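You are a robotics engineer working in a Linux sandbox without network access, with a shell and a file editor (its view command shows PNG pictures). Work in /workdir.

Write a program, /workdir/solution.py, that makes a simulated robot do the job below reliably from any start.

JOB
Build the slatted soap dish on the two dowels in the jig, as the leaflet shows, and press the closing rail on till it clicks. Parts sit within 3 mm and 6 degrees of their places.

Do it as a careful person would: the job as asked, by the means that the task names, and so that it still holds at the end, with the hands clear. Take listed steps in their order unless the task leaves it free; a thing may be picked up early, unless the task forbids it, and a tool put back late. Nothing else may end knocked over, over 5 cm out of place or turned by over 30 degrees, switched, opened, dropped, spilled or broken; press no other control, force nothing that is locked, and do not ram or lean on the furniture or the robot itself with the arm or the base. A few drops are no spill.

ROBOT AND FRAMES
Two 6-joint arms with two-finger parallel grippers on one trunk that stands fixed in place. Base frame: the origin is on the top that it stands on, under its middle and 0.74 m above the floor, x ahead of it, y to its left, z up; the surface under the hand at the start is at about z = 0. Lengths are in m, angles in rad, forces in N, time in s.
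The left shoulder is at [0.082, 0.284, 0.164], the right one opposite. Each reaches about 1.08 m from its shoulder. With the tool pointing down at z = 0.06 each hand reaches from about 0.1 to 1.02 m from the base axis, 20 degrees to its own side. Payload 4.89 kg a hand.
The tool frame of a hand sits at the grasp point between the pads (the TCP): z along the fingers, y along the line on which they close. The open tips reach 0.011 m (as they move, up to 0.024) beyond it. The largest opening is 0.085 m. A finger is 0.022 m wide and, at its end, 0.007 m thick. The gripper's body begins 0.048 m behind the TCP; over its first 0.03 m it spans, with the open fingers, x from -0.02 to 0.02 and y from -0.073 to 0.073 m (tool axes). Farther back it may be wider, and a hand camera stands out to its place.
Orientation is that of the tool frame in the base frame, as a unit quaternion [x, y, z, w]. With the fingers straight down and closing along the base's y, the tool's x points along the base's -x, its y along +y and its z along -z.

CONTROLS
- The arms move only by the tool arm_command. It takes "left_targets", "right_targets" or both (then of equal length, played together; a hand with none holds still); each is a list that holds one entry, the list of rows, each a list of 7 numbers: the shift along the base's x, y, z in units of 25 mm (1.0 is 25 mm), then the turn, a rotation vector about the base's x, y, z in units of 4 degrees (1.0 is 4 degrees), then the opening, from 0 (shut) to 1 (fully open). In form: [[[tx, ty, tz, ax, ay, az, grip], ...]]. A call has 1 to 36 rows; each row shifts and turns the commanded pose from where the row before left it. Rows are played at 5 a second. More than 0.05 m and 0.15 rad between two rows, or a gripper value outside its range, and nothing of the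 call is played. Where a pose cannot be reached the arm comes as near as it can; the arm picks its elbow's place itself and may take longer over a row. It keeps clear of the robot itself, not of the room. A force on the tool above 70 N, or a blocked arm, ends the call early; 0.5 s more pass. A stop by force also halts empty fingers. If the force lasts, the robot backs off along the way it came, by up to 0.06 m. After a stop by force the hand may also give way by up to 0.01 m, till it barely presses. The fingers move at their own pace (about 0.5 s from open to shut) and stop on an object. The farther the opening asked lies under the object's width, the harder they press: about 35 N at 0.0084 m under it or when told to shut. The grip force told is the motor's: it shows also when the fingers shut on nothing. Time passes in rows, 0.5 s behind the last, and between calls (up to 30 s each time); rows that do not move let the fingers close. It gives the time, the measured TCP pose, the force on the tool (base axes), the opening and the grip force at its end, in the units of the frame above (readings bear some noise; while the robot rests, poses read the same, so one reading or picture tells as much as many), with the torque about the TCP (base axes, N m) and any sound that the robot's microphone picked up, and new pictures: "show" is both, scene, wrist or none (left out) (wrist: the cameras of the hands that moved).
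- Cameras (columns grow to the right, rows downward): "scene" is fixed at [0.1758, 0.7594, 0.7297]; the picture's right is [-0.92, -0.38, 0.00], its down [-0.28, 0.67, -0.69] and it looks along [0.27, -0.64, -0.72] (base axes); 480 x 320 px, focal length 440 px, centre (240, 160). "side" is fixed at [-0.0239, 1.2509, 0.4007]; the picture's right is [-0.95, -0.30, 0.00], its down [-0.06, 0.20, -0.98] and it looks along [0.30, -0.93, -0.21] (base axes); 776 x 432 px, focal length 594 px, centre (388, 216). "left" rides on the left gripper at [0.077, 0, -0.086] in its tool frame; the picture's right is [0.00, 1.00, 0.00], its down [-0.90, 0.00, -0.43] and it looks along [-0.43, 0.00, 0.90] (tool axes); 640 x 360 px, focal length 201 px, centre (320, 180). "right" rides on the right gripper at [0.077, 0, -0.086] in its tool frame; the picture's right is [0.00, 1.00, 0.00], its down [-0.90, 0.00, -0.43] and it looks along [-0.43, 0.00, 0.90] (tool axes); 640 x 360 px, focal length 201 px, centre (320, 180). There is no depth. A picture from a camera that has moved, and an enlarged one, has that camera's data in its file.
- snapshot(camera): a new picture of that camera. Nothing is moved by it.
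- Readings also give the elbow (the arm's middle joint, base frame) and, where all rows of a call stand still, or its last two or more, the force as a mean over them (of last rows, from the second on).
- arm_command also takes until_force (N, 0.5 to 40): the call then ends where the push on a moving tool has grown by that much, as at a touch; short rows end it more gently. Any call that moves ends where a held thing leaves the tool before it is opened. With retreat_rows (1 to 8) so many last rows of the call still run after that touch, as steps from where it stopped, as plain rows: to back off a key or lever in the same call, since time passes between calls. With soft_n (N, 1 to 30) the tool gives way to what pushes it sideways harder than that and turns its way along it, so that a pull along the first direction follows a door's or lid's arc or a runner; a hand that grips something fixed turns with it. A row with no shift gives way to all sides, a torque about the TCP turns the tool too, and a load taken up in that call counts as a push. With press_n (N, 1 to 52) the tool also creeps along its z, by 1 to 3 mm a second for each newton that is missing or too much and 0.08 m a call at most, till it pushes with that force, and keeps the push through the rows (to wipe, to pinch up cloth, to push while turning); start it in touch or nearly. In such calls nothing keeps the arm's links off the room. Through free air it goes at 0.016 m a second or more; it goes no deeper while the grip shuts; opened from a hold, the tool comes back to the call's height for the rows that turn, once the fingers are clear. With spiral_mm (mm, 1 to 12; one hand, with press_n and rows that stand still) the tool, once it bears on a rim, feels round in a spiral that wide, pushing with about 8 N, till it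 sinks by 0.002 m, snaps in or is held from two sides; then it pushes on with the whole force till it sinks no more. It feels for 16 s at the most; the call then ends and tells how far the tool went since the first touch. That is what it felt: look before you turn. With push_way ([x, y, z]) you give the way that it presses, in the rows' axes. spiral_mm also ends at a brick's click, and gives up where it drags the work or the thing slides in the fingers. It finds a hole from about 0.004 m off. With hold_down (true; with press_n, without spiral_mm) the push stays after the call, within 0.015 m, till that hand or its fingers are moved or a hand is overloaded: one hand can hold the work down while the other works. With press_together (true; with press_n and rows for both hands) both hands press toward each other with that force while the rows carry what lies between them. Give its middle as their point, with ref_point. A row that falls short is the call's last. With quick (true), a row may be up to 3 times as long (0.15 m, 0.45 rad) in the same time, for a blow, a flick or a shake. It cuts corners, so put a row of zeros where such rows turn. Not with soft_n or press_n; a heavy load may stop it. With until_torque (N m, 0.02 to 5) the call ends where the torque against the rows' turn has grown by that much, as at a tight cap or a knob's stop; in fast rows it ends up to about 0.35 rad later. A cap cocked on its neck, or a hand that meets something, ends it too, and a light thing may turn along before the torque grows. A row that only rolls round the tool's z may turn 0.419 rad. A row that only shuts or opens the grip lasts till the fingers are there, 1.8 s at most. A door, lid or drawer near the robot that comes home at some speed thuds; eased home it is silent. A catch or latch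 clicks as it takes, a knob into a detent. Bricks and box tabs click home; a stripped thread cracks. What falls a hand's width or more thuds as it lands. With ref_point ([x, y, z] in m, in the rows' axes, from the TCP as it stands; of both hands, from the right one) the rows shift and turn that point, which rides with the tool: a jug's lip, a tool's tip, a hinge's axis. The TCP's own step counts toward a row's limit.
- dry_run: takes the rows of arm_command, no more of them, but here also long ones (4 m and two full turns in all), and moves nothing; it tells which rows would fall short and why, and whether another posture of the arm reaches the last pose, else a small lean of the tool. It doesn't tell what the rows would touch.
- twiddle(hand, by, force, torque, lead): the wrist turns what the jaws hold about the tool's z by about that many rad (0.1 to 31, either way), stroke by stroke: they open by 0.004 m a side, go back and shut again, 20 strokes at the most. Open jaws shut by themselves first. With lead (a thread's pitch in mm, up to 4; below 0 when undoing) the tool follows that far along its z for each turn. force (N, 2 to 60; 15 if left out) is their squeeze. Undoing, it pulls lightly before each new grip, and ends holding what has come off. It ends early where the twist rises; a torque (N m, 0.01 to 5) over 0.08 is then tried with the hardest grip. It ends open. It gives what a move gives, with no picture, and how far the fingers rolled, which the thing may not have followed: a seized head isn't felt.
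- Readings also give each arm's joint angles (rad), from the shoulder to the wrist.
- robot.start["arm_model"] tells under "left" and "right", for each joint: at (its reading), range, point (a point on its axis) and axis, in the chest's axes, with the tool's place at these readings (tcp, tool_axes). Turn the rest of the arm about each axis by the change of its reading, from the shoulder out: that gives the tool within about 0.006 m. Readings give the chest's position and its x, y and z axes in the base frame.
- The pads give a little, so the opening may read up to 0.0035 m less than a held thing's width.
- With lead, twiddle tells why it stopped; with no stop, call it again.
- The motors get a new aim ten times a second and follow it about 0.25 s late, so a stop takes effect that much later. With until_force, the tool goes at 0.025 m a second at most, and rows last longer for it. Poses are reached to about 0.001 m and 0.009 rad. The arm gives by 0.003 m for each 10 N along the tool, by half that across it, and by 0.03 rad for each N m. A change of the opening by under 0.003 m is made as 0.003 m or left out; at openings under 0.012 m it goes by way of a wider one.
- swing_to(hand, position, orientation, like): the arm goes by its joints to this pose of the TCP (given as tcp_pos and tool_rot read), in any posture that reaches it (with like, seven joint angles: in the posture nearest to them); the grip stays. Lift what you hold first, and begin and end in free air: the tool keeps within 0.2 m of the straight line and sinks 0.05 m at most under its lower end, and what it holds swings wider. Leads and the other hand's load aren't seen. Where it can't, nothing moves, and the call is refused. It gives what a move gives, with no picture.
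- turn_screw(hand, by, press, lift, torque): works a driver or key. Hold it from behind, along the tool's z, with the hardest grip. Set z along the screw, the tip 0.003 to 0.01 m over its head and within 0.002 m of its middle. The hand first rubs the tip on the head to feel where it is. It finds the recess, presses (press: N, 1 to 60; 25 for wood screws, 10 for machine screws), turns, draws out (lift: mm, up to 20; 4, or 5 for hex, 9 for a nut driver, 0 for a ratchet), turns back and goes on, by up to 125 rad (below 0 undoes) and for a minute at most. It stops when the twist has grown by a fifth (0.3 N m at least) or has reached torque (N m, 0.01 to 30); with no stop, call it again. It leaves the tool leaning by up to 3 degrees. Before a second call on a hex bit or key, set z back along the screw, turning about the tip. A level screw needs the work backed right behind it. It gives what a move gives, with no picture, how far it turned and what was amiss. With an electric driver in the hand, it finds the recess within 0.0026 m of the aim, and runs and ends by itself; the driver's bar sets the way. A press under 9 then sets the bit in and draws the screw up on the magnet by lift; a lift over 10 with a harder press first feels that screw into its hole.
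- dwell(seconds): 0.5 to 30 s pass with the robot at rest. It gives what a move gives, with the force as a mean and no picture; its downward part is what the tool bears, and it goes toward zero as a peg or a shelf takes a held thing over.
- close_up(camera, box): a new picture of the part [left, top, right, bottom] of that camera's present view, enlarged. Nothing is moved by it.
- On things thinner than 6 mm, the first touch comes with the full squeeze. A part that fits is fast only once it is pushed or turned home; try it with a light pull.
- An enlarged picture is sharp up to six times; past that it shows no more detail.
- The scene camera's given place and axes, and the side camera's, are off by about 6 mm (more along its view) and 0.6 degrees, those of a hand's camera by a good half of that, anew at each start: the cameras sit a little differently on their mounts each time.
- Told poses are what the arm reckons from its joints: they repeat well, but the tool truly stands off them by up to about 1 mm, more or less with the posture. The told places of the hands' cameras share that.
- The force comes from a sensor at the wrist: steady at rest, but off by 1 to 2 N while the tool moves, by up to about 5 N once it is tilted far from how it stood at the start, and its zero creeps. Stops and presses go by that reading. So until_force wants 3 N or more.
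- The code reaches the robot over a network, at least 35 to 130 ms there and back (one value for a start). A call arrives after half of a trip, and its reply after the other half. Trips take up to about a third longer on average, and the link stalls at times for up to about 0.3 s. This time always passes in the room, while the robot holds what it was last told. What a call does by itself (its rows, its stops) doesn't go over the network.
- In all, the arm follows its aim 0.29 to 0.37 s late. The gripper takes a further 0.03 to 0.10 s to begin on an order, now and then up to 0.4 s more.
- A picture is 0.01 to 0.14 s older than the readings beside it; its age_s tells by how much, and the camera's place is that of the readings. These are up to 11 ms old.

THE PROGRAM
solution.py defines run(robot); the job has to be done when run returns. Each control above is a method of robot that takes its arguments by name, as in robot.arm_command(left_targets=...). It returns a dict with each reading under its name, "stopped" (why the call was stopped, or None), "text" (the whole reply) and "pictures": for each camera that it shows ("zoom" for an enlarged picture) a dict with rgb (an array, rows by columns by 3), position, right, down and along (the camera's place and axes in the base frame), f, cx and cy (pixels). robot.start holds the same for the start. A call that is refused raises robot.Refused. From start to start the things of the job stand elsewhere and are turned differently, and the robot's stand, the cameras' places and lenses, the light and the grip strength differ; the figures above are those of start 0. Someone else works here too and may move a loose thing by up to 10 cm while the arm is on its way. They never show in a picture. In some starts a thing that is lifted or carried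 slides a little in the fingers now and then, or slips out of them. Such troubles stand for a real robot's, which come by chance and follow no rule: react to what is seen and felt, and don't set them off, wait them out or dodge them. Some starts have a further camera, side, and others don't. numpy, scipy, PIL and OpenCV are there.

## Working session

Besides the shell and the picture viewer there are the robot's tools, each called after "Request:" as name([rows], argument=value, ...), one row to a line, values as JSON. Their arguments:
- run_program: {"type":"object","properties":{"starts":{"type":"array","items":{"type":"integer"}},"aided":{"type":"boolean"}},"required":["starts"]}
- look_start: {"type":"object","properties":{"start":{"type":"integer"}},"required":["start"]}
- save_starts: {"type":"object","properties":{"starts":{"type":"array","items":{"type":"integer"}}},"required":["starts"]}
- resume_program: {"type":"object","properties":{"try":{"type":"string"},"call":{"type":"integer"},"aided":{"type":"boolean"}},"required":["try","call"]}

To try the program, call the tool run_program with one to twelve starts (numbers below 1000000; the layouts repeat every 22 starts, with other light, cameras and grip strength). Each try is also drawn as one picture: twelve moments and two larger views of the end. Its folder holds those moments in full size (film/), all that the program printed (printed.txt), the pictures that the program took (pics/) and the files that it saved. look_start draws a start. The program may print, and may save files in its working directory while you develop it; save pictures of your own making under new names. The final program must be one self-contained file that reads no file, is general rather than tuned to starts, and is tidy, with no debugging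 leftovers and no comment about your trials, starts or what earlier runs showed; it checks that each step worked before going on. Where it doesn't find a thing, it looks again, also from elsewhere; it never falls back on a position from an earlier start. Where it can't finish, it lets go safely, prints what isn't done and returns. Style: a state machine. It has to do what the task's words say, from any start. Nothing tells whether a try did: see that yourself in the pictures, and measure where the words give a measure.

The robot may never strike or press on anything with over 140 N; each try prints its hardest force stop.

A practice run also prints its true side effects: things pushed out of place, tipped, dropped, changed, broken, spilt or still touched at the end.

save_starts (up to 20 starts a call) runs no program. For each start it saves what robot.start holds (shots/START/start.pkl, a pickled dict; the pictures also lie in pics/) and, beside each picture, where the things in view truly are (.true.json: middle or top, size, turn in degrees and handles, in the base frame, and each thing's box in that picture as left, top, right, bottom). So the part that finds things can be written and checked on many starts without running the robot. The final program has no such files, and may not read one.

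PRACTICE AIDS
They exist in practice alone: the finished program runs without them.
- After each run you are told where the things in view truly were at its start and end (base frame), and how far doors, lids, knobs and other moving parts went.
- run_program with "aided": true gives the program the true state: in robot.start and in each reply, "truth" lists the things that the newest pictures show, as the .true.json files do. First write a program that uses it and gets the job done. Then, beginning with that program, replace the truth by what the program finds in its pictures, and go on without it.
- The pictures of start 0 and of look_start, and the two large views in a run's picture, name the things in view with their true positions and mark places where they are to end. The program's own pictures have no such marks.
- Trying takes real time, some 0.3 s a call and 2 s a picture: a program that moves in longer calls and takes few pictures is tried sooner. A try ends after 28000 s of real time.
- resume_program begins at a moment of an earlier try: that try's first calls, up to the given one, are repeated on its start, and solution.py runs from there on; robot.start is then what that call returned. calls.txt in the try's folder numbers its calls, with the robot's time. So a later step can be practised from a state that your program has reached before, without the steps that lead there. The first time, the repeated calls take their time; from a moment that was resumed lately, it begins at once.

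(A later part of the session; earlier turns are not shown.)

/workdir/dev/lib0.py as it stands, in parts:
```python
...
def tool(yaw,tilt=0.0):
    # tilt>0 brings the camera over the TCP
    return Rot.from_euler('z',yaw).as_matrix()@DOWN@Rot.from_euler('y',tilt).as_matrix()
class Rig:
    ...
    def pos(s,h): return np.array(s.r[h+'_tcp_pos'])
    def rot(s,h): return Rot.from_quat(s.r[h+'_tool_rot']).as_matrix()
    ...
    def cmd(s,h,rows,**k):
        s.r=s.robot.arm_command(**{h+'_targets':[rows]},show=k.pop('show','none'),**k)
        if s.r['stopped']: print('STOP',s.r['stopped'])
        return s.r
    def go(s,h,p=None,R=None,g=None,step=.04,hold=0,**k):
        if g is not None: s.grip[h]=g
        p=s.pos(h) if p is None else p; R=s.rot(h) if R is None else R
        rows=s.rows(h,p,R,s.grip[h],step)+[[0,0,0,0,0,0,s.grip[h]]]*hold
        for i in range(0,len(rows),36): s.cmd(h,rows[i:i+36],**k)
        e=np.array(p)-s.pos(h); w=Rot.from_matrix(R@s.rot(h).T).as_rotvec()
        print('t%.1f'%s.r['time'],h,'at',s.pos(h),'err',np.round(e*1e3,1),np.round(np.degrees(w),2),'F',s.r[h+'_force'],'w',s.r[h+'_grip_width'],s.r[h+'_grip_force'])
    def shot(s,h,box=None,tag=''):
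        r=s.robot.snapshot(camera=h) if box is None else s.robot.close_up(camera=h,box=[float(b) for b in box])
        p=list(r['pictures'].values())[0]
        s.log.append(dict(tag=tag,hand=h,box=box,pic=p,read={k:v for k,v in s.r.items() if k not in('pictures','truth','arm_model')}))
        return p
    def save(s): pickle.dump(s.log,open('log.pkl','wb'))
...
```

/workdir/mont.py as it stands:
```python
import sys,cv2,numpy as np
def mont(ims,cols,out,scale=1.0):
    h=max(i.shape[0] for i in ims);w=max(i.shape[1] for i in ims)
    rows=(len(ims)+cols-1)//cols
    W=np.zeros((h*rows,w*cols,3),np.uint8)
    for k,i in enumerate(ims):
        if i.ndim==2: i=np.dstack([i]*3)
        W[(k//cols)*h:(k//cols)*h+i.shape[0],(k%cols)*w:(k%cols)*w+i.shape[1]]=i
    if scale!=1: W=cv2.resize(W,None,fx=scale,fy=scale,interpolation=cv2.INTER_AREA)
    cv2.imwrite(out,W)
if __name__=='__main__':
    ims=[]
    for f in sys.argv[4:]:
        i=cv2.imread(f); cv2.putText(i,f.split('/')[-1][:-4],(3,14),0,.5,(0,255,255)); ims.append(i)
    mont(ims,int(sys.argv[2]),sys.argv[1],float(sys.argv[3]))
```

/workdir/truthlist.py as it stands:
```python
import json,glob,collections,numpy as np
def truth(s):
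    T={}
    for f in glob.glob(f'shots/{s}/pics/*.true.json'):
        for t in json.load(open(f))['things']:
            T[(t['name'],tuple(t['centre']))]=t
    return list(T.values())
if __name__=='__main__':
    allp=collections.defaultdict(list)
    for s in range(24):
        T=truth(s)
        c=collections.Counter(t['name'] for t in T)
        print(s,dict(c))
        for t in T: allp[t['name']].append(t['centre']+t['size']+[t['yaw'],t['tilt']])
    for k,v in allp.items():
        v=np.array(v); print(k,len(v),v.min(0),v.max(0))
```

View /workdir/pics/m.png

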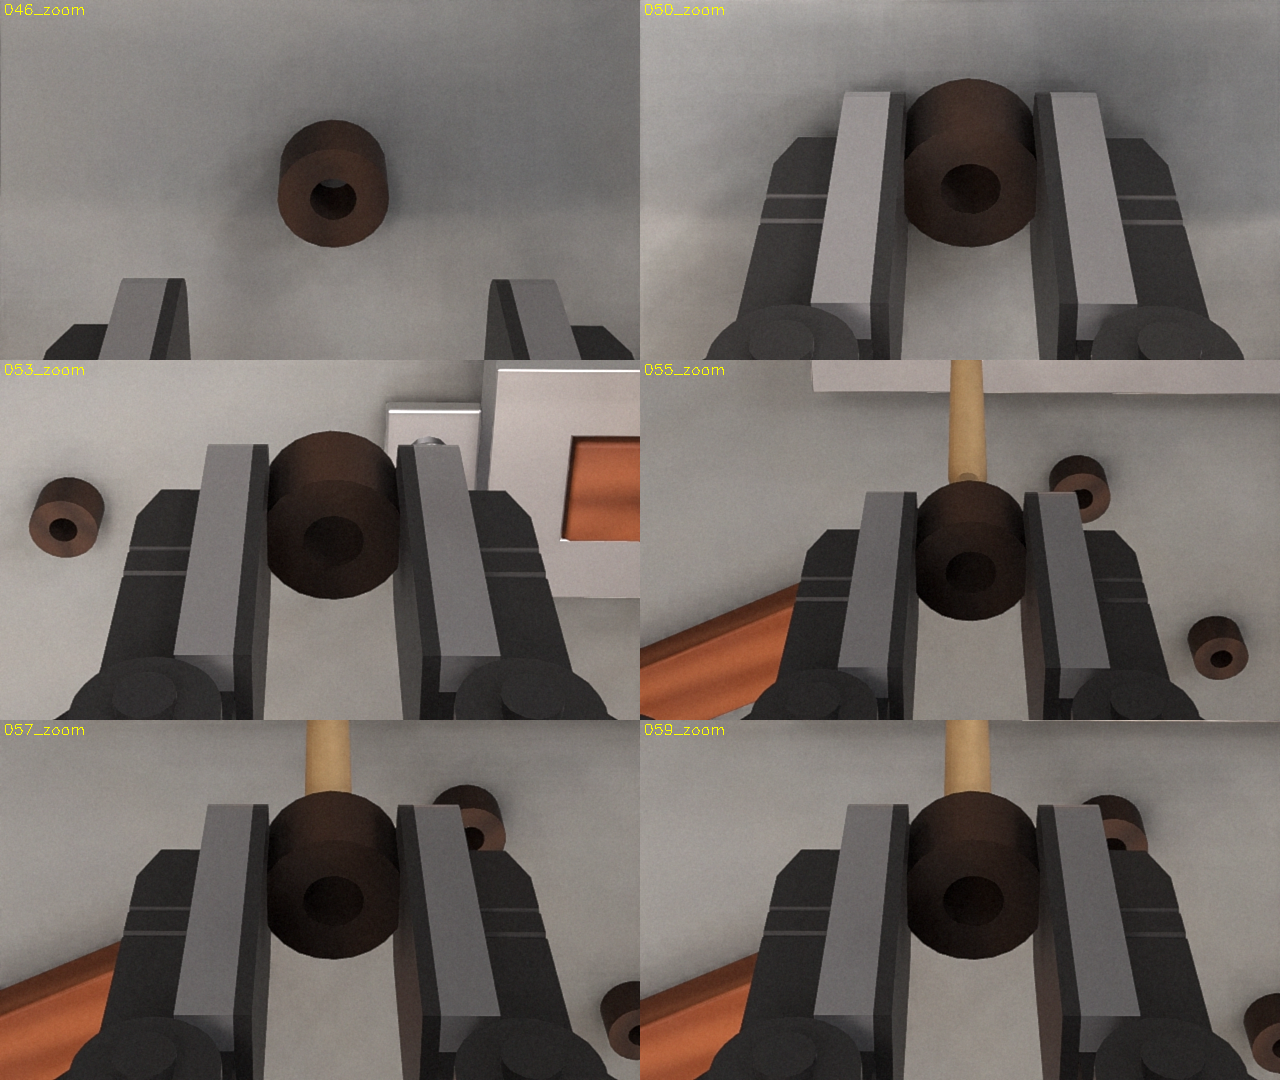

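```bash
cd /workdir
cat > dev/e3.py <<'E'
import io,sys
def run(robot):
    g=Rig(robot); h='left'
    out=open('out.txt','w'); so=sys.stdout; sys.stdout=out
    g.go(h,[0.45,0.3,0.35],tool(0))
    for T,yaw in (([0.33,0.2,0.16],0),([0.30,0.05,0.15],1.0),([0.36,0.1,0.16],-.5)):
        print('--')
        for i in range(5): g.go(h,T,tool(yaw))
        for i in range(4): g.go(h,np.array(T)-[0,0,.002*(i+1)],tool(yaw))
        for i in range(3): g.go(h,T,tool(yaw),hold=3)
    g.go(h,[0.33,0.3,0.2],tool(0))
    def dry(h,p,R):
        d=np.array(p)-g.pos(h); w=Rot.from_matrix(R@g.rot(h).T).as_rotvec()
        up=d*[1,1,0]
        r=robot.dry_run(**{h+'_targets':[[[*map(float,up/.025),*map(float,w/np.radians(4)),.5],[0,0,float(d[2]/.025),0,0,0,.5]]]})
        return r
    print(dry(h,[0.3,0.3,0.025],tool(0)))
    for ang in (0,-60,-100):
      for rad in (0.3,0.26,0.23,0.2,0.17):
        for yaw in (0,90,179):
            a=np.radians(ang)
            r=dry(h,[0.06+rad*np.cos(a),0.42+rad*np.sin(a),0.025],tool(a+np.radians(yaw)))
            print(ang,rad,yaw,r['text'][:230])
    g.go(h,[0.25,0.1,0.3],tool(0,np.radians(40))); g.shot(h)
    g.go(h,[0.25,0.1,0.2],tool(0,np.radians(50))); g.shot(h)
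    g.go(h,[0.25,0.1,0.3],tool(0)); g.go(h,[0.2,0.2,0.2],tool(np.radians(45),np.radians(50))); g.shot(h)
    g.go(h,[0.25,0.1,0.3],tool(0)); g.go(h,[0.2,-0.1,0.2],tool(np.radians(-45),np.radians(50))); g.shot(h)
    g.save(); sys.stdout=so; out.close()
E
cat dev/lib0.py dev/e3.py > solution.py
```

```text
(no output)
```

Request:
run_program(starts=[6])

```text
start 6: the program ran to its end; ended at 63 s after 94 calls; force stops 0; side effects: none; picture: runs/006_start6/film.png
truly, at the start (base frame, m): spacer ring middle [0.28, -0.099, 0.005], turned 143.0 degrees; spacer ring middle [0.298, 0.074, 0.005], turned 115.0 degrees; dish slat middle [0.091, 0.287, 0.004], turned -62.0 degrees; spacer ring middle [0.343, 0.053, 0.005], turned -104.0 degrees; spacer ring middle [0.37, -0.019, 0.005], turned -39.0 degrees; dish slat middle [0.392, 0.349, 0.004], turned 100.0 degrees; spacer ring middle [0.26, -0.152, 0.005], turned 126.0 degrees; spacer ring middle [0.209, 0.204, 0.005], turned 59.0 degrees; dish slat middle [0.242, 0.311, 0.004], turned -87.0 degrees; spacer ring middle [0.309, -0.154, 0.005], turned 25.0 degrees; spacer ring middle [0.379, 0.055, 0.005], turned 79.0 degrees; dish slat middle [0.326, 0.241, 0.004], turned -100.0 degrees; spacer ring middle [0.17, -0.059, 0.005], turned -135.0 degrees; spacer ring middle [0.211, -0.103, 0.005], turned -96.0 degrees; closing rail middle [0.009, 0.156, 0.006], turned -155.0 degrees; leaflet middle [0.528, 0.069, 0.133], turned -91.0 degrees
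truly, at the end (base frame, m): spacer ring middle [0.28, -0.099, 0.005], turned 143.0 degrees; spacer ring middle [0.298, 0.074, 0.005], turned 115.0 degrees; dish slat middle [0.091, 0.287, 0.004], turned -62.0 degrees; spacer ring middle [0.343, 0.053, 0.005], turned -104.0 degrees; spacer ring middle [0.37, -0.019, 0.005], turned -39.0 degrees; dish slat middle [0.392, 0.349, 0.004], turned 100.0 degrees; spacer ring middle [0.26, -0.152, 0.005], turned 126.0 degrees; spacer ring middle [0.209, 0.204, 0.005], turned 59.0 degrees; dish slat middle [0.242, 0.311, 0.004], turned -87.0 degrees; spacer ring middle [0.309, -0.154, 0.005], turned 25.0 degrees; spacer ring middle [0.379, 0.055, 0.005], turned 79.0 degrees; dish slat middle [0.326, 0.241, 0.004], turned -100.0 degrees; spacer ring middle [0.17, -0.059, 0.005], turned -135.0 degrees; spacer ring middle [0.211, -0.103, 0.005], turned -96.0 degrees; closing rail middle [0.009, 0.156, 0.006], turned -155.0 degrees; dowelled rail middle [0.228, 0.07, 0.059], turned -90.0 degrees
```

```bash
cd /workdir/runs/006_start6; sed -e 's/ F \[.*//' -e 's/left at.*err//' out.txt | head -41; sed -n 42p out.txt | cut -c1-400; sed -n '43,90p' out.txt | cut -c1-250 | awk 'NR%3==1 || /short|not/' | head -40; python3 /workdir/mont.py /workdir/pics/m.png 2 1 $(ls pics/*left.png | tail -4)
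```

```text
t2.1  [ 0.2 -0.4  0.4] [0.23 0.23 0.11]
--
t4.2  [ 0.3 -0.3 -0.5] [-0.46  0.    0.  ]
t5.1  [-1.  -0.1 -0.5] [ 0.34 -0.34  0.  ]
t6.0  [0.1 0.5 0.6] [0.23 0.11 0.  ]
t6.9  [ 0.2 -0.4 -0.3] [-0.34  0.    0.  ]
t7.8  [ 0.2 -0.3 -0.3] [-0.34 -0.11  0.  ]
t8.7  [0.1 0.8 0.8] [0.23 0.11 0.  ]
t9.6  [-0.7 -0.6 -0.2] [0.23 0.11 0.  ]
t10.4  [ 0.4 -0.2 -0.2] [-0.23  0.    0.  ]
t11.3  [ 0.2  0.6 -0.2] [0.11 0.11 0.  ]
t12.8  [ 0.1 -0.3  0.5] [-0.11 -0.46  0.  ]
t14.3  [-0.9  0.2 -0.3] [0.23 0.23 0.  ]
t15.8  [ 0.8 -0.1 -0.4] [-0.23  0.    0.  ]
--
t18.1  [0.5 0.5 0.4] [ 0.05 -0.1  -0.35]
t19.0  [-0.4  0.   0.2] [-0.06  0.36  0.32]
t19.9  [-0.5  0.   0.2] [ 0.21 -0.15 -0.19]
t20.8  [ 0.4 -0.6 -0.7] [ 0.21 -0.15 -0.19]
t21.7  [0.1 0.8 0.3] [-0.52  0.24  0.32]
t22.6  [ 0.5 -0.5  0. ] [ 0.21 -0.15 -0.19]
t23.5  [-1.   0.1  0.5] [ 0.21 -0.15 -0.19]
t24.4  [ 0.   0.5 -0.9] [-0.06  0.36  0.32]
t25.2  [ 0.5 -0.8  0.5] [ 0.16 -0.05 -0.19]
t26.7  [0.2 0.2 0.3] [-0.25 -0.27  0.32]
t28.2  [ 0.3  0.2 -0.8] [-0.06  0.36 -0.19]
t29.7  [-1.  -0.3  0.3] [ 0.21 -0.15 -0.19]
--
t32.8  [ 0.5  0.5 -0.1] [-0.25 -0.05  0.17]
t33.7  [ 0.6  0.5 -0.2] [0.28 0.17 0.06]
t34.5  [-0.7  0.2  0. ] [-0.22  0.06  0.06]
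t35.5  [ 0.8 -0.5 -0.2] [0.17 0.19 0.06]
t36.3  [-0.6  0.1  0. ] [-0.   -0.47  0.06]
t37.2  [-0.5  0.1 -0.1] [-0.22  0.06  0.06]
t38.1  [ 0.2  0.5 -0.1] [ 0.17  0.19 -0.52]
t39.0  [ 0.7 -0.7  0.1] [0.17 0.19 0.06]
t39.9  [-0.6  0.1  0. ] [-0.22  0.06  0.06]
t41.3  [0.4 0.4 0.5] [-0.   -0.47  0.06]
t42.9  [-0.3  0.  -0.5] [0.17 0.19 0.06]
t44.3  [-0.1 -1.   0.7] [-0.22  0.06  0.06]
t46.2  [ 0.6  0.6 -0.5] [ 0.34  0.34 -0.11]
{'stopped': None, 'text': 'every row is in reach', 'every row is in reach': '', 'pictures': {}}
0 0.3 0 every row is in reach
0 0.26 0 every row is in reach
0 0.23 0 left hand would fall short: row 2 (row 2: the arm would meet the robot's body; short by 0.022 m and 0.0 rad; no clear posture reaches the last pose from here; it does with the tool turned by [-0.262, 0.0, 0.0] rad about the base a
0 0.23 90 left hand would fall short: row 2 (row 2: the arm would meet the robot's body; short by 0.022 m and 0.0 rad; no clear posture reaches the last pose from here; it does with the tool turned by [-0.262, 0.0, 0.0] rad about the base a
0 0.23 179 left hand would fall short: row 2 (row 2: the arm would meet the robot's body; short by 0.026 m and 0.0 rad; no clear posture reaches the last pose from here; it does with the tool turned by [0.175, -0.192, 0.0] rad about the base
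0 0.2 0 left hand would fall short: row 2 (row 2: the arm would meet the robot's body; short by 0.175 m and 0.0 rad; another posture of the arm reaches the last pose)
0 0.2 90 left hand would fall short: row 1, 2 (row 1: the arm would meet the robot's body; short by 0.004 m and 0.035 rad; another posture of the arm reaches the last pose)
0 0.2 179 left hand would fall short: row 1, 2 (row 1: the arm would meet the robot's body; short by 0.006 m and 0.122 rad; another posture of the arm reaches the last pose)
0 0.17 0 left hand would fall short: row 1, 2 (row 1: the arm would meet the robot's body; short by 0.027 m and 0.0 rad; no clear posture reaches the last pose from here; it does with the tool turned by [-0.367, 0.367, 0.0] rad about the b
0 0.17 90 left hand would fall short: row 1, 2 (row 1: the arm would meet the robot's body; short by 0.028 m and 0.279 rad; no clear posture reaches the last pose from here; it does with the tool turned by [-0.367, 0.367, 0.0] rad about the
0 0.17 179 left hand would fall short: row 1, 2 (row 1: the arm would meet the robot's body; short by 0.033 m and 0.663 rad; no clear posture reaches the last pose from here; it does with the tool turned by [0.262, 0.0, 0.0] rad about the ba
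-60 0.3 0 every row is in reach
-60 0.26 0 every row is in reach
-60 0.23 0 left hand would fall short: row 2 (row 2: the arm would meet the robot's body; short by 0.022 m and 0.0 rad; no clear posture reaches the last pose from here; it does with the tool turned by [-0.122, 0.227, 0.0] rad about the base
-60 0.23 90 left hand would fall short: row 2 (row 2: the arm would meet the robot's body; short by 0.023 m and 0.0 rad; no clear posture reaches the last pose from here; it does with the tool turned by [-0.122, 0.227, 0.0] rad about the base
-60 0.23 179 left hand would fall short: row 2 (row 2: the arm would meet the robot's body; short by 0.026 m and 0.0 rad; no clear posture reaches the last pose from here; it does with the tool turned by [-0.07, -0.244, 0.0] rad about the base
-60 0.2 0 left hand would fall short: row 2 (row 2: the arm would meet the robot's body; short by 0.045 m and 0.0 rad; another posture of the arm reaches the last pose)
-60 0.2 90 left hand would fall short: row 2 (row 2: the arm would meet the robot's body; short by 0.045 m and 0.0 rad; another posture of the arm reaches the last pose)
-60 0.2 179 left hand would fall short: row 2 (row 2: the arm would meet the robot's body; short by 0.047 m and 0.0 rad; another posture of the arm reaches the last pose)
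-60 0.17 0 left hand would fall short: row 1, 2 (row 1: the arm would meet the robot's body; short by 0.029 m and 0.157 rad; no clear posture reaches the last pose from here; it does with the tool turned by [0.14, 0.506, 0.0] rad about the b
-60 0.17 90 left hand would fall short: row 1, 2 (row 1: the arm would meet the robot's body; short by 0.015 m and 0.035 rad; no clear posture reaches the last pose from here; it does with the tool turned by [0.14, 0.506, 0.0] rad about the b
-60 0.17 179 left hand would fall short: row 1, 2 (row 1: the arm would meet the robot's body; short by 0.048 m and 0.524 rad; no clear posture reaches the last pose from here; it does with the tool turned by [0.122, -0.227, 0.0] rad about the
-100 0.3 0 every row is in reach
-100 0.26 0 every row is in reach
-100 0.23 0 left hand would fall short: row 2 (row 2: the arm would meet the robot's body; short by 0.023 m and 0.0 rad; no clear posture reaches the last pose from here; it does with the tool turned by [0.052, 0.262, 0.0] rad about the base 
-100 0.23 90 left hand would fall short: row 2 (row 2: the arm would meet the robot's body; short by 0.023 m and 0.0 rad; no clear posture reaches the last pose from here; it does with the tool turned by [0.052, 0.262, 0.0] rad about the base 
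-100 0.23 179 left hand would fall short: row 2 (row 2: the arm would meet the robot's body; short by 0.026 m and 0.0 rad; no clear posture reaches the last pose from here; it does with the tool turned by [-0.209, -0.14, 0.0] rad about the base
-100 0.2 0 left hand would fall short: row 2 (row 2: the arm would meet the robot's body; short by 0.045 m and 0.0 rad; another posture of the arm reaches the last pose)
-100 0.2 90 left hand would fall short: row 2 (row 2: the arm would meet the robot's body; short by 0.045 m and 0.0 rad; another posture of the arm reaches the last pose)
-100 0.2 179 left hand would fall short: row 1, 2 (row 1: the arm would meet the robot's body; short by 0.132 m and 0.593 rad; another posture of the arm reaches the last pose)
-100 0.17 0 left hand would fall short: row 1, 2 (row 1: the arm would meet the robot's body; short by 0.144 m and 0.838 rad; no clear posture reaches the last pose from here; it does with the tool turned by [0.436, 0.297, 0.0] rad about the 
-100 0.17 90 left hand would fall short: row 1, 2 (row 1: the arm would meet the robot's body; short by 0.078 m and 0.035 rad; no clear posture reaches the last pose from here; it does with the tool turned by [0.436, 0.297, 0.0] rad about the 
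-100 0.17 179 left hand would fall short: row 1, 2 (row 1: the arm would meet the robot's body; short by 0.144 m and 0.663 rad; no clear posture reaches the last pose from here; it does with the tool turned by [-0.052, -0.262, 0.0] rad about th
t51.6 left at [0.2507 0.101  0.3004] err [-0.7 -1.  -0.4] [-0.18  0.23  0.19] F [0.3, -1.1, 0.8] w 0.0851 0.1
```

View /workdir/pics/m.png

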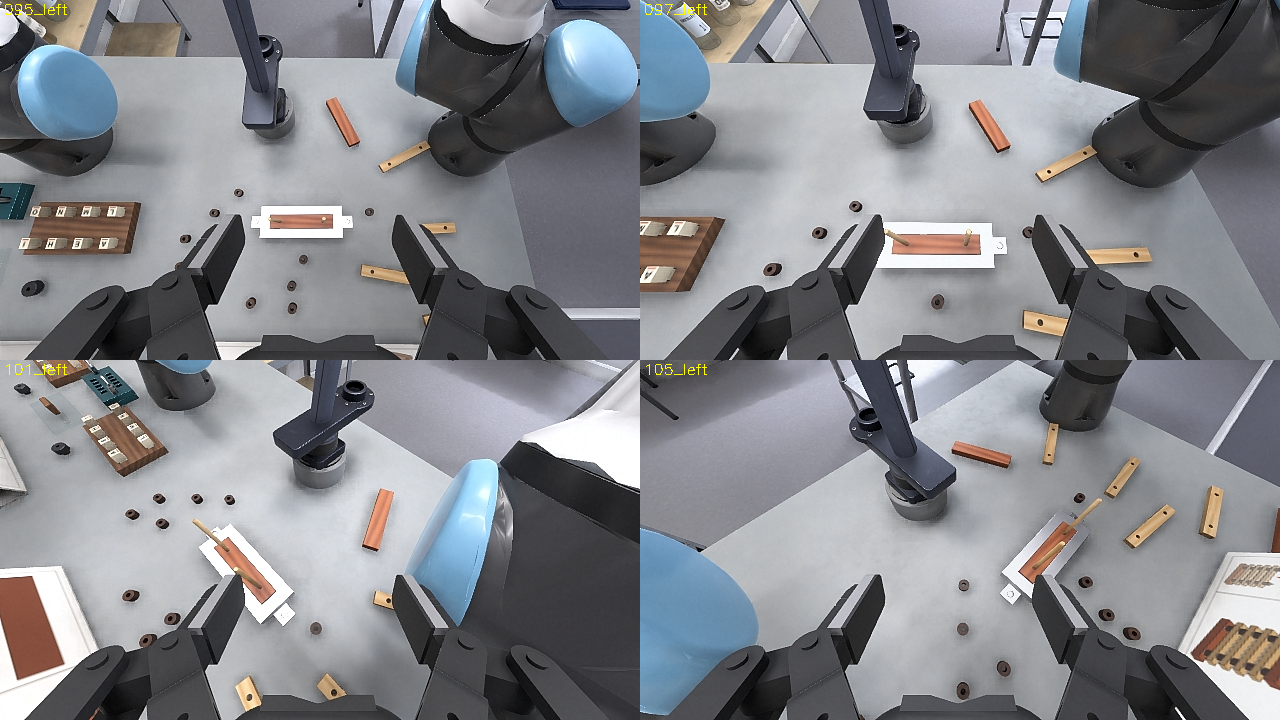

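```bash
cd /workdir
cat > dev/e4.py <<'E'
import io,sys
def run(robot):
    g=Rig(robot); h='left'
    out=open('out.txt','w'); so=sys.stdout; sys.stdout=out
    g.go(h,[0.45,0.3,0.35],tool(0))
    g.go(h,[0.33,0.15,0.18],tool(0.3))
    p0=g.pos(h);R0=g.rot(h)
    for ax,st in ((0,.0002/.025),(1,.0002/.025),(2,.0002/.025),(5,.1/4),(3,.1/4)):
        print('-- axis',ax)
        c=0
        for s in [1]*14+[-1]*14:
            row=[0.]*6+[1.]; row[ax]=s*st; c+=s
            g.cmd(h,[row])
            print(c,np.round((g.pos(h)-p0)*1e3,1),np.round(np.degrees(Rot.from_matrix(g.rot(h)@R0.T).as_rotvec()),1),g.r['left_joint angles'])
    sys.stdout=so; out.close()
E
cat dev/lib0.py dev/e4.py > solution.py
```

```text
(no output)
```

Request:
run_program(starts=[6])

```text
start 6: the program ran to its end; ended at 129 s after 142 calls; force stops 0; side effects: none; picture: runs/007_start6/film.png
truly, at the start (base frame, m): spacer ring middle [0.28, -0.099, 0.005], turned 143.0 degrees; spacer ring middle [0.298, 0.074, 0.005], turned 115.0 degrees; dish slat middle [0.091, 0.287, 0.004], turned -62.0 degrees; spacer ring middle [0.343, 0.053, 0.005], turned -104.0 degrees; spacer ring middle [0.37, -0.019, 0.005], turned -39.0 degrees; dish slat middle [0.392, 0.349, 0.004], turned 100.0 degrees; spacer ring middle [0.26, -0.152, 0.005], turned 126.0 degrees; spacer ring middle [0.209, 0.204, 0.005], turned 59.0 degrees; dish slat middle [0.242, 0.311, 0.004], turned -87.0 degrees; spacer ring middle [0.309, -0.154, 0.005], turned 25.0 degrees; spacer ring middle [0.379, 0.055, 0.005], turned 79.0 degrees; dish slat middle [0.326, 0.241, 0.004], turned -100.0 degrees; spacer ring middle [0.17, -0.059, 0.005], turned -135.0 degrees; spacer ring middle [0.211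, -0.103, 0.005], turned -96.0 degrees; closing rail middle [0.009, 0.156, 0.006], turned -155.0 degrees; leaflet middle [0.528, 0.069, 0.133], turned -91.0 degrees
truly, at the end (base frame, m): spacer ring middle [0.28, -0.099, 0.005], turned 143.0 degrees; spacer ring middle [0.298, 0.074, 0.005], turned 115.0 degrees; dish slat middle [0.091, 0.287, 0.004], turned -62.0 degrees; spacer ring middle [0.343, 0.053, 0.005], turned -104.0 degrees; spacer ring middle [0.37, -0.019, 0.005], turned -39.0 degrees; dish slat middle [0.392, 0.349, 0.004], turned 100.0 degrees; spacer ring middle [0.26, -0.152, 0.005], turned 126.0 degrees; spacer ring middle [0.209, 0.204, 0.005], turned 59.0 degrees; dish slat middle [0.242, 0.311, 0.004], turned -87.0 degrees; spacer ring middle [0.309, -0.154, 0.005], turned 25.0 degrees; spacer ring middle [0.379, 0.055, 0.005], turned 79.0 degrees; dish slat middle [0.326, 0.241, 0.004], turned -100.0 degrees; spacer ring middle [0.17, -0.059, 0.005], turned -135.0 degrees; spacer ring middle [0.211, -0.103, 0.005], turned -96.0 degrees; closing rail middle [0.009, 0.156, 0.006], turned -155.0 degrees; dowelled rail middle [0.228, 0.07, 0.059], turned -90.0 degrees
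```

```bash
cd /workdir; d=$(ls -d runs/* | tail -1); head -2 $d/out.txt | cut -c1-100; tail -n +3 $d/out.txt | tr -s ' ' | sed 's/, 0.0,/,/; s/,//g' | awk '{print}' | cut -c1-90 | awk 'NR<=29 || (NR>58 && NR<=74) || (NR>87 && NR<=140 && NR%2==0)'
```

```text
t2.2 left at [0.4505 0.3003 0.3503] err [-0.5 -0.3 -0.3] [0.23 0.23 0.11] F [-0.1, -0.3, 0.2] w 0.08
t4.2 left at [0.3291 0.1493 0.1804] err [ 0.9  0.7 -0.4] [-0.44 -0.18 -0.06] F [0.1, -0.1, 0.3] w 0.
-- axis 0
1 [0.9 0.4 0.1] [-0.1 -0. 0.1] [0.429 -0.241 2.215 1.969 1.573 0.73]
2 [0.9 0.5 0.1] [-0.1 -0. 0.1] [0.429 -0.241 2.215 1.969 1.573 0.73]
3 [0.9 0.5 0.1] [-0.1 -0. 0.1] [0.429 -0.241 2.215 1.969 1.573 0.73]
4 [0.9 0.5 0.1] [-0.1 -0. 0.1] [0.429 -0.241 2.215 1.969 1.573 0.73]
5 [0.9 0.5 0.1] [-0.1 -0. 0.1] [0.429 -0.241 2.215 1.969 1.573 0.73]
6 [2. 0.7 0.3] [-0.1 -0. 0.1] [0.428 -0.239 2.213 1.969 1.573 0.728]
7 [2. 0.7 0.2] [-0.1 -0. 0.1] [0.428 -0.239 2.213 1.969 1.573 0.728]
8 [2. 0.7 0.2] [-0.1 -0. 0.1] [0.428 -0.239 2.213 1.969 1.573 0.728]
9 [2. 0.7 0.2] [-0.1 -0. 0.1] [0.428 -0.239 2.213 1.969 1.573 0.728]
10 [2. 0.7 0.2] [-0.1 -0. 0.1] [0.428 -0.239 2.213 1.969 1.573 0.728]
11 [3.3 0.2 0.3] [-0.1 -0. 0.1] [0.428 -0.236 2.211 1.97 1.573 0.728]
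12 [3.2 0.2 0.2] [-0.1 -0. 0.1] [0.428 -0.236 2.211 1.97 1.573 0.728]
13 [3.3 0.2 0.2] [-0.1 -0. 0.1] [0.428 -0.236 2.211 1.97 1.573 0.728]
14 [3.3 0.2 0.2] [-0.1 -0. 0.1] [0.428 -0.236 2.211 1.97 1.573 0.728]
13 [3.3 0.2 0.2] [-0.1 -0. 0.1] [0.428 -0.236 2.211 1.97 1.573 0.728]
12 [3.3 0.2 0.2] [-0.1 -0. 0.1] [0.428 -0.236 2.211 1.97 1.573 0.728]
11 [3.3 0.2 0.2] [-0.1 -0. 0.1] [0.428 -0.236 2.211 1.97 1.573 0.728]
10 [3.3 0.2 0.2] [-0.1 -0. 0.1] [0.428 -0.236 2.211 1.97 1.573 0.728]
9 [ 2.5 -0.1 0.1] [-0.1 -0. 0.1] [0.429 -0.237 2.211 1.97 1.573 0.73]
8 [ 2.5 -0.1 0.1] [-0.1 -0. 0.1] [0.429 -0.237 2.211 1.97 1.573 0.73]
7 [2.2 1. 0. ] [-0.1 -0. 0.1] [0.428 -0.239 2.213 1.969 1.573 0.728]
6 [2.2 1. 0.1] [-0.1 -0. 0.1] [0.428 -0.239 2.213 1.969 1.573 0.728]
5 [2.2 1. 0.1] [-0.1 -0. 0.1] [0.428 -0.239 2.213 1.969 1.573 0.728]
4 [1.2 0.4 0.1] [-0.1 -0. 0.1] [0.429 -0.241 2.215 1.969 1.574 0.73]
3 [1.3 0.4 0.1] [-0.1 -0. 0.1] [0.429 -0.241 2.215 1.969 1.573 0.73]
2 [1.3 0.4 0.1] [-0.1 -0. 0.1] [0.429 -0.241 2.215 1.969 1.573 0.73]
1 [1.3 0.4 0.1] [-0.1 -0. 0.1] [0.429 -0.241 2.215 1.969 1.573 0.73]
0 [1.3 0.4 0.1] [-0.1 -0. 0.1] [0.429 -0.241 2.215 1.969 1.573 0.73]
-- axis 2
1 [ 1.2 0.3 -0.3] [-0.1 -0. 0.1] [0.429 -0.241 2.215 1.97 1.573 0.73]
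2 [ 1.2 0.3 -0.3] [-0.1 -0. 0.1] [0.429 -0.241 2.215 1.97 1.573 0.73]
3 [ 1.2 0.3 -0.3] [-0.1 -0. 0.1] [0.429 -0.241 2.215 1.97 1.573 0.73]
4 [0.1 0.2 0.9] [-0.1 -0. 0.1] [0.431 -0.243 2.213 1.967 1.573 0.733]
5 [0.2 0.2 0.9] [-0.1 -0. 0.1] [0.431 -0.243 2.213 1.967 1.573 0.731]
6 [0.2 0.2 0.9] [-0.1 -0. 0.1] [0.431 -0.243 2.213 1.967 1.573 0.731]
7 [0.2 0.2 0.9] [-0.1 -0. 0.1] [0.431 -0.243 2.213 1.967 1.573 0.731]
8 [0.1 0.2 1. ] [-0.1 -0. 0.1] [0.431 -0.243 2.213 1.965 1.573 0.731]
9 [0.6 0.1 1.8] [-0.1 -0. 0.1] [0.431 -0.243 2.211 1.963 1.573 0.731]
10 [0.6 0.1 1.8] [-0.1 -0. 0.1] [0.431 -0.243 2.211 1.963 1.573 0.731]
11 [0.6 0.1 1.8] [-0.1 -0. 0.1] [0.431 -0.243 2.211 1.963 1.573 0.731]
12 [0.6 0.1 1.8] [-0.1 -0. 0.1] [0.431 -0.243 2.211 1.963 1.573 0.731]
13 [0.2 0. 2.8] [-0.1 -0. 0.1] [0.431 -0.244 2.21 1.96 1.573 0.731]
14 [0.3 0. 2.7] [-0.1 -0. 0.1] [0.431 -0.244 2.21 1.96 1.573 0.731]
13 [0.3 0. 2.7] [-0.1 -0. 0.1] [0.431 -0.244 2.21 1.96 1.573 0.731]
-- axis 5
2 [ 0.4 0. -0.5] [-0.1 -0. 0.1] [0.431 -0.241 2.217 1.97 1.573 0.731]
4 [ 0.4 0. -0.5] [-0.1 -0. 0.6] [0.431 -0.241 2.217 1.97 1.573 0.74]
6 [ 0.4 0. -0.5] [-0.1 -0. 0.6] [0.431 -0.241 2.217 1.97 1.573 0.74]
8 [ 0.4 -0.1 -0.5] [-0.2 -0. 1.1] [0.431 -0.241 2.217 1.97 1.573 0.749]
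10 [ 0.4 -0.1 -0.5] [-0.2 -0. 1.1] [0.431 -0.241 2.217 1.97 1.573 0.749]
12 [ 0.4 0. -0.5] [-0.2 -0. 1.1] [0.431 -0.241 2.217 1.97 1.573 0.749]
14 [ 0.4 0. -0.5] [-0.2 -0. 1.5] [0.431 -0.241 2.217 1.97 1.573 0.757]
12 [ 0.4 0. -0.5] [-0.2 -0. 1.5] [0.431 -0.241 2.217 1.97 1.573 0.757]
10 [ 0.4 0. -0.6] [-0.1 -0. 0.9] [0.431 -0.241 2.217 1.97 1.573 0.749]
8 [ 0.4 0. -0.6] [-0.1 -0. 1.1] [0.431 -0.241 2.217 1.97 1.573 0.749]
6 [ 0.4 0. -0.6] [-0.1 -0. 1.1] [0.431 -0.241 2.217 1.97 1.573 0.749]
4 [ 0.4 0. -0.6] [-0.2 -0. 0.6] [0.431 -0.241 2.217 1.97 1.573 0.74]
2 [ 0.4 -0.1 -0.6] [-0.2 -0. 0.6] [0.431 -0.241 2.217 1.97 1.573 0.74]
0 [ 0.4 0. -0.6] [-0.2 -0. 0. ] [0.431 -0.241 2.217 1.97 1.573 0.733]
1 [ 0.5 -0.1 -0.6] [-0.2 -0. 0. ] [0.431 -0.241 2.217 1.97 1.573 0.731]
3 [ 0.5 0. -0.6] [-0.2 -0. 0. ] [0.431 -0.241 2.217 1.97 1.573 0.731]
5 [ 0.5 -0.1 -0.6] [0.3 0.2 0. ] [0.435 -0.236 2.211 1.963 1.58 0.737]
7 [ 0.5 -0.1 -0.6] [0.3 0.2 0. ] [0.435 -0.236 2.211 1.963 1.58 0.737]
9 [ 0.5 -0.1 -0.6] [0.3 0.2 0. ] [0.435 -0.236 2.211 1.963 1.58 0.737]
11 [ 0.5 -0.2 -0.6] [0.8 0.3 0. ] [0.44 -0.23 2.206 1.958 1.585 0.74]
13 [ 0.5 -0.2 -0.6] [0.8 0.3 0. ] [0.44 -0.23 2.206 1.958 1.585 0.74]
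13 [ 0.5 -0.2 -0.6] [0.8 0.3 0. ] [0.44 -0.23 2.206 1.958 1.585 0.74]
11 [ 0.5 -0.2 -0.6] [0.8 0.3 0. ] [0.44 -0.23 2.206 1.958 1.585 0.74]
9 [ 0.5 -0.2 -0.6] [0.8 0.3 0. ] [0.44 -0.23 2.206 1.958 1.585 0.74]
7 [ 0.6 -0.2 -0.7] [0.3 0.2 0. ] [0.435 -0.236 2.211 1.965 1.58 0.737]
5 [ 0.5 -0.1 -0.7] [0.3 0.2 0. ] [0.435 -0.236 2.211 1.965 1.58 0.737]
```

```bash
cd /workdir
python3 - <<'E'
import numpy as np
from truthlist import truth
L=[];M=[]
for s in list(range(1,23)):
    for t in truth(s):
        if t['name'] in('dish slat','closing rail','spacer ring'):
            c=t['centre']; r=np.hypot(c[0]-.06,c[1]-.42); r2=np.hypot(c[0]-.06,c[1]+.42); m=np.hypot(c[0],c[1])
            if r<.27: L.append((round(r,3),s,t['name'][-4:],c[0],c[1],t['yaw'],round(r2,2)))
            if m<.18 or r2<.27: M.append((round(m,3),s,t['name'][-4:],c[0],c[1],t['yaw'],round(r2,2)))
L=[tuple(float(x) if isinstance(x,np.floating) else x for x in l) for l in sorted(L)]; M=[tuple(float(x) if isinstance(x,np.floating) else x for x in l) for l in sorted(M)]
print(len(L));print(L);print(M)
open('dev/cases.py','w').write(f'NEAR={L}\nMAST={M}\n')
E
cat > dev/e5.py <<'E'
import io,sys,re
def run(robot):
    g=Rig(robot)
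    out=open('out.txt','w'); so=sys.stdout; sys.stdout=out
    def dry(h,p,R,o=.45):
        d=np.array(p)-g.pos(h); w=Rot.from_matrix(R@g.rot(h).T).as_rotvec()
        up=d*[1,1,0]
        r=robot.dry_run(**{h+'_targets':[[[*map(float,up/.025),*map(float,w/np.radians(4)),o],[0,0,float(d[2]/.025),0,0,0,o]]]})
        t=r['text']
        if t.startswith('every'): return 'ok'
        m=re.search(r'short: row ([\d, ]+) \(row \d: (.*?); short by ([\d.]+)',t)
        return (m.group(1).replace(', ','')+':'+m.group(2)[-5:].strip()+m.group(3)[1:]) if m else t
    g.go('right',[0.4,-0.4,0.35],tool(0)); g.go('right',[0.3,-0.8,0.35],tool(-1))
    g.go('left',[0.3,0.1,0.3],tool(-.3))
    print('origin',dry('left',[0,0,.025],tool(0)))
    for m,s,n,x,y,yaw,r2 in MAST:
        ys=[0,60,120,-60,-120,-179] if n=='ring' else [(yaw+90)%180-90,(yaw+90)%180-90-180*np.sign((yaw+90)%180-90+30)]
        print(s,n,x,y,[(int(a),dry('left',[x,y,.025],tool(np.radians(a)))) for a in ys])
    g.go('left',[0.5,0.42,0.36],tool(0))
    g.go('right',[0.4,-0.4,0.35],tool(0)); g.go('right',[0.3,0.05,0.3],tool(.8))
    last=0
    for th in (50,90,130):
        for a in np.arange(last,th-17+1,10):
            a=np.radians(a); g.go('left',[.06+.45*np.cos(a),.42+.45*np.sin(a),.36],tool(a))
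        last=th-17
        print('theta',th,g.r['left_joint angles'])
        g.shot('right'); robot.snapshot(camera='side')
        for r,s,n,x,y,yaw,r2 in NEAR[:14]:
            a0=(yaw-45+90)%180-90+45
            res=[]
            for a in (a0,a0-180*np.sign(a0-45)):
                u=np.array([np.cos(np.radians(yaw)),np.sin(np.radians(yaw))]); u*=np.sign(u@[x-.06,y-.42])
                for off in (0,.04):
                    res.append(dry('right',[x+off*u[0],y+off*u[1],.025],tool(np.radians(a))))
            print('>',s,r,x,y,int(a0),*res)
    sys.stdout=so; out.close()
E
cat dev/lib0.py dev/cases.py dev/e5.py > solution.py
```

```text
48
[(0.11, 8, 'slat', 0.17, 0.428, -67.0, 0.86), (0.123, 12, 'slat', 0.117, 0.311, -173.0, 0.73), (0.137, 6, 'slat', 0.091, 0.287, -62.0, 0.71), (0.144, 19, 'slat', 0.142, 0.302, -26.0, 0.73), (0.145, 14, 'slat', 0.131, 0.294, 82.0, 0.72), (0.146, 9, 'slat', 0.203, 0.393, 133.0, 0.83), (0.151, 7, 'slat', 0.087, 0.271, 169.0, 0.69), (0.152, 3, 'slat', 0.21, 0.445, -154.0, 0.88), (0.152, 17, 'slat', 0.21, 0.396, 114.0, 0.83), (0.161, 3, 'slat', 0.081, 0.26, -29.0, 0.68), (0.163, 15, 'slat', 0.173, 0.302, -4.0, 0.73), (0.168, 10, 'slat', 0.155, 0.282, 57.0, 0.71), (0.183, 5, 'slat', 0.167, 0.271, 124.0, 0.7), (0.183, 11, 'slat', 0.239, 0.382, -123.0, 0.82), (0.192, 2, 'slat', 0.076, 0.229, 118.0, 0.65), (0.201, 17, 'slat', 0.213, 0.289, -178.0, 0.73), (0.202, 20, 'slat', 0.256, 0.371, -172.0, 0.81), (0.204, 4, 'slat', 0.264, 0.412, 85.0, 0.86), (0.205, 22, 'slat', 0.07, 0.215, -85.0, 0.64), (0.207, 13, 'slat', 0.266, 0.403, 123.0, 0.85), (0.211, 16, 'slat', 0.216, 0.278, 162.0, 0.72), (0.212, 6, 'slat', 0.242, 0.311, -87.0, 0.75), (0.214, 1, 'rail', 0.251, 0.323, -3.0, 0.77), (0.216, 20, 'slat', 0.195, 0.251, 66.0, 0.68), (0.223, 21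, 'slat', 0.265, 0.332, -167.0, 0.78), (0.228, 19, 'slat', 0.286, 0.391, 70.0, 0.84), (0.229, 5, 'slat', 0.253, 0.297, 83.0, 0.74), (0.234, 2, 'slat', 0.256, 0.293, 172.0, 0.74), (0.235, 9, 'slat', 0.23, 0.258, 143.0, 0.7), (0.236, 7, 'slat', 0.223, 0.249, 40.0, 0.69), (0.239, 18, 'slat', 0.18, 0.213, 142.0, 0.64), (0.24, 14, 'slat', 0.241, 0.262, -132.0, 0.71), (0.241, 8, 'slat', 0.299, 0.39, -77.0, 0.84), (0.241, 19, 'slat', 0.236, 0.256, 87.0, 0.7), (0.243, 10, 'slat', 0.303, 0.42, -28.0, 0.87), (0.245, 4, 'slat', 0.108, 0.18, 31.0, 0.6), (0.245, 4, 'slat', 0.236, 0.249, -92.0, 0.69), (0.247, 8, 'ring', 0.139, 0.186, 155.0, 0.61), (0.25, 3, 'slat', 0.308, 0.392, -103.0, 0.85), (0.25, 8, 'ring', 0.222, 0.229, 157.0, 0.67), (0.251, 13, 'slat', 0.056, 0.169, 142.0, 0.59), (0.252, 20, 'slat', 0.029, 0.17, 79.0, 0.59), (0.258, 5, 'slat', 0.002, 0.169, -64.0, 0.59), (0.259, 12, 'slat', 0.307, 0.343, -87.0, 0.8), (0.261, 22, 'slat', 0.301, 0.321, -80.0, 0.78), (0.262, 6, 'ring', 0.209, 0.204, 59.0, 0.64), (0.269, 6, 'rail', 0.009, 0.156, -155.0, 0.58), (0.269, 22, 'slat', 0.204, 0.193, -124.0, 0.63)]
[(0.072, 4, 'ring', 0.043, 0.058, 3.0, 0.48), (0.093, 3, 'ring', 0.009, 0.093, -136.0, 0.52), (0.106, 4, 'ring', 0.091, 0.054, -92.0, 0.48), (0.117, 5, 'ring', 0.102, 0.058, -33.0, 0.48), (0.123, 8, 'ring', 0.075, 0.097, 84.0, 0.52), (0.125, 2, 'ring', 0.123, 0.02, 81.0, 0.44), (0.126, 20, 'ring', 0.049, -0.116, 108.0, 0.3), (0.134, 20, 'rail', 0.134, 0.007, 154.0, 0.43), (0.138, 4, 'ring', 0.133, 0.035, 20.0, 0.46), (0.139, 2, 'ring', 0.137, -0.025, 52.0, 0.4), (0.144, 5, 'ring', 0.051, -0.135, -134.0, 0.29), (0.144, 10, 'ring', 0.13, 0.063, -7.0, 0.49), (0.151, 9, 'slat', 0.119, 0.093, -63.0, 0.52), (0.151, 12, 'slat', 0.139, 0.058, -170.0, 0.48), (0.156, 4, 'ring', 0.118, -0.102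, 83.0, 0.32), (0.156, 6, 'rail', 0.009, 0.156, -155.0, 0.58), (0.161, 10, 'ring', 0.141, -0.078, -116.0, 0.35), (0.161, 22, 'ring', 0.155, 0.043, 119.0, 0.47), (0.165, 5, 'ring', 0.144, -0.081, 86.0, 0.35), (0.165, 15, 'slat', 0.123, 0.11, 180.0, 0.53), (0.169, 5, 'slat', 0.002, 0.169, -64.0, 0.59), (0.171, 21, 'ring', 0.162, -0.054, 36.0, 0.38), (0.172, 1, 'ring', 0.161, 0.06, 127.0, 0.49), (0.172, 20, 'slat', 0.029, 0.17, 79.0, 0.59), (0.175, 4, 'ring', 0.174, -0.014, -179.0, 0.42), (0.178, 13, 'slat', 0.056, 0.169, 142.0, 0.59), (0.18, 6, 'ring', 0.17, -0.059, -135.0, 0.38), (0.227, 9, 'ring', 0.106, -0.201, -89.0, 0.22)]
```

Request:
run_program(starts=[6])

```text
start 6: the program ran to its end; ended at 54 s after 331 calls; force stops 0; side effects: none; picture: runs/008_start6/film.png
truly, at the start (base frame, m): spacer ring middle [0.28, -0.099, 0.005], turned 143.0 degrees; spacer ring middle [0.298, 0.074, 0.005], turned 115.0 degrees; dish slat middle [0.091, 0.287, 0.004], turned -62.0 degrees; spacer ring middle [0.343, 0.053, 0.005], turned -104.0 degrees; spacer ring middle [0.37, -0.019, 0.005], turned -39.0 degrees; dish slat middle [0.392, 0.349, 0.004], turned 100.0 degrees; spacer ring middle [0.26, -0.152, 0.005], turned 126.0 degrees; spacer ring middle [0.209, 0.204, 0.005], turned 59.0 degrees; dish slat middle [0.242, 0.311, 0.004], turned -87.0 degrees; spacer ring middle [0.309, -0.154, 0.005], turned 25.0 degrees; spacer ring middle [0.379, 0.055, 0.005], turned 79.0 degrees; dish slat middle [0.326, 0.241, 0.004], turned -100.0 degrees; spacer ring middle [0.17, -0.059, 0.005], turned -135.0 degrees; spacer ring middle [0.211, -0.103, 0.005], turned -96.0 degrees; closing rail middle [0.009, 0.156, 0.006], turned -155.0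 degrees; leaflet middle [0.528, 0.069, 0.133], turned -91.0 degrees
truly, at the end (base frame, m): spacer ring middle [0.28, -0.099, 0.005], turned 143.0 degrees; spacer ring middle [0.298, 0.074, 0.005], turned 115.0 degrees; dish slat middle [0.091, 0.287, 0.004], turned -62.0 degrees; spacer ring middle [0.343, 0.053, 0.005], turned -104.0 degrees; spacer ring middle [0.37, -0.019, 0.005], turned -39.0 degrees; dish slat middle [0.392, 0.349, 0.004], turned 100.0 degrees; spacer ring middle [0.26, -0.152, 0.005], turned 126.0 degrees; spacer ring middle [0.209, 0.204, 0.005], turned 59.0 degrees; dish slat middle [0.242, 0.311, 0.004], turned -87.0 degrees; spacer ring middle [0.309, -0.154, 0.005], turned 25.0 degrees; spacer ring middle [0.379, 0.055, 0.005], turned 79.0 degrees; dish slat middle [0.326, 0.241, 0.004], turned -100.0 degrees; spacer ring middle [0.17, -0.059, 0.005], turned -135.0 degrees; spacer ring middle [0.211, -0.103, 0.005], turned -96.0 degrees; closing rail middle [0.009, 0.156, 0.006], turned -155.0 degrees; dowelled rail middle [0.228, 0.07, 0.059], turned -90.0 degrees
```

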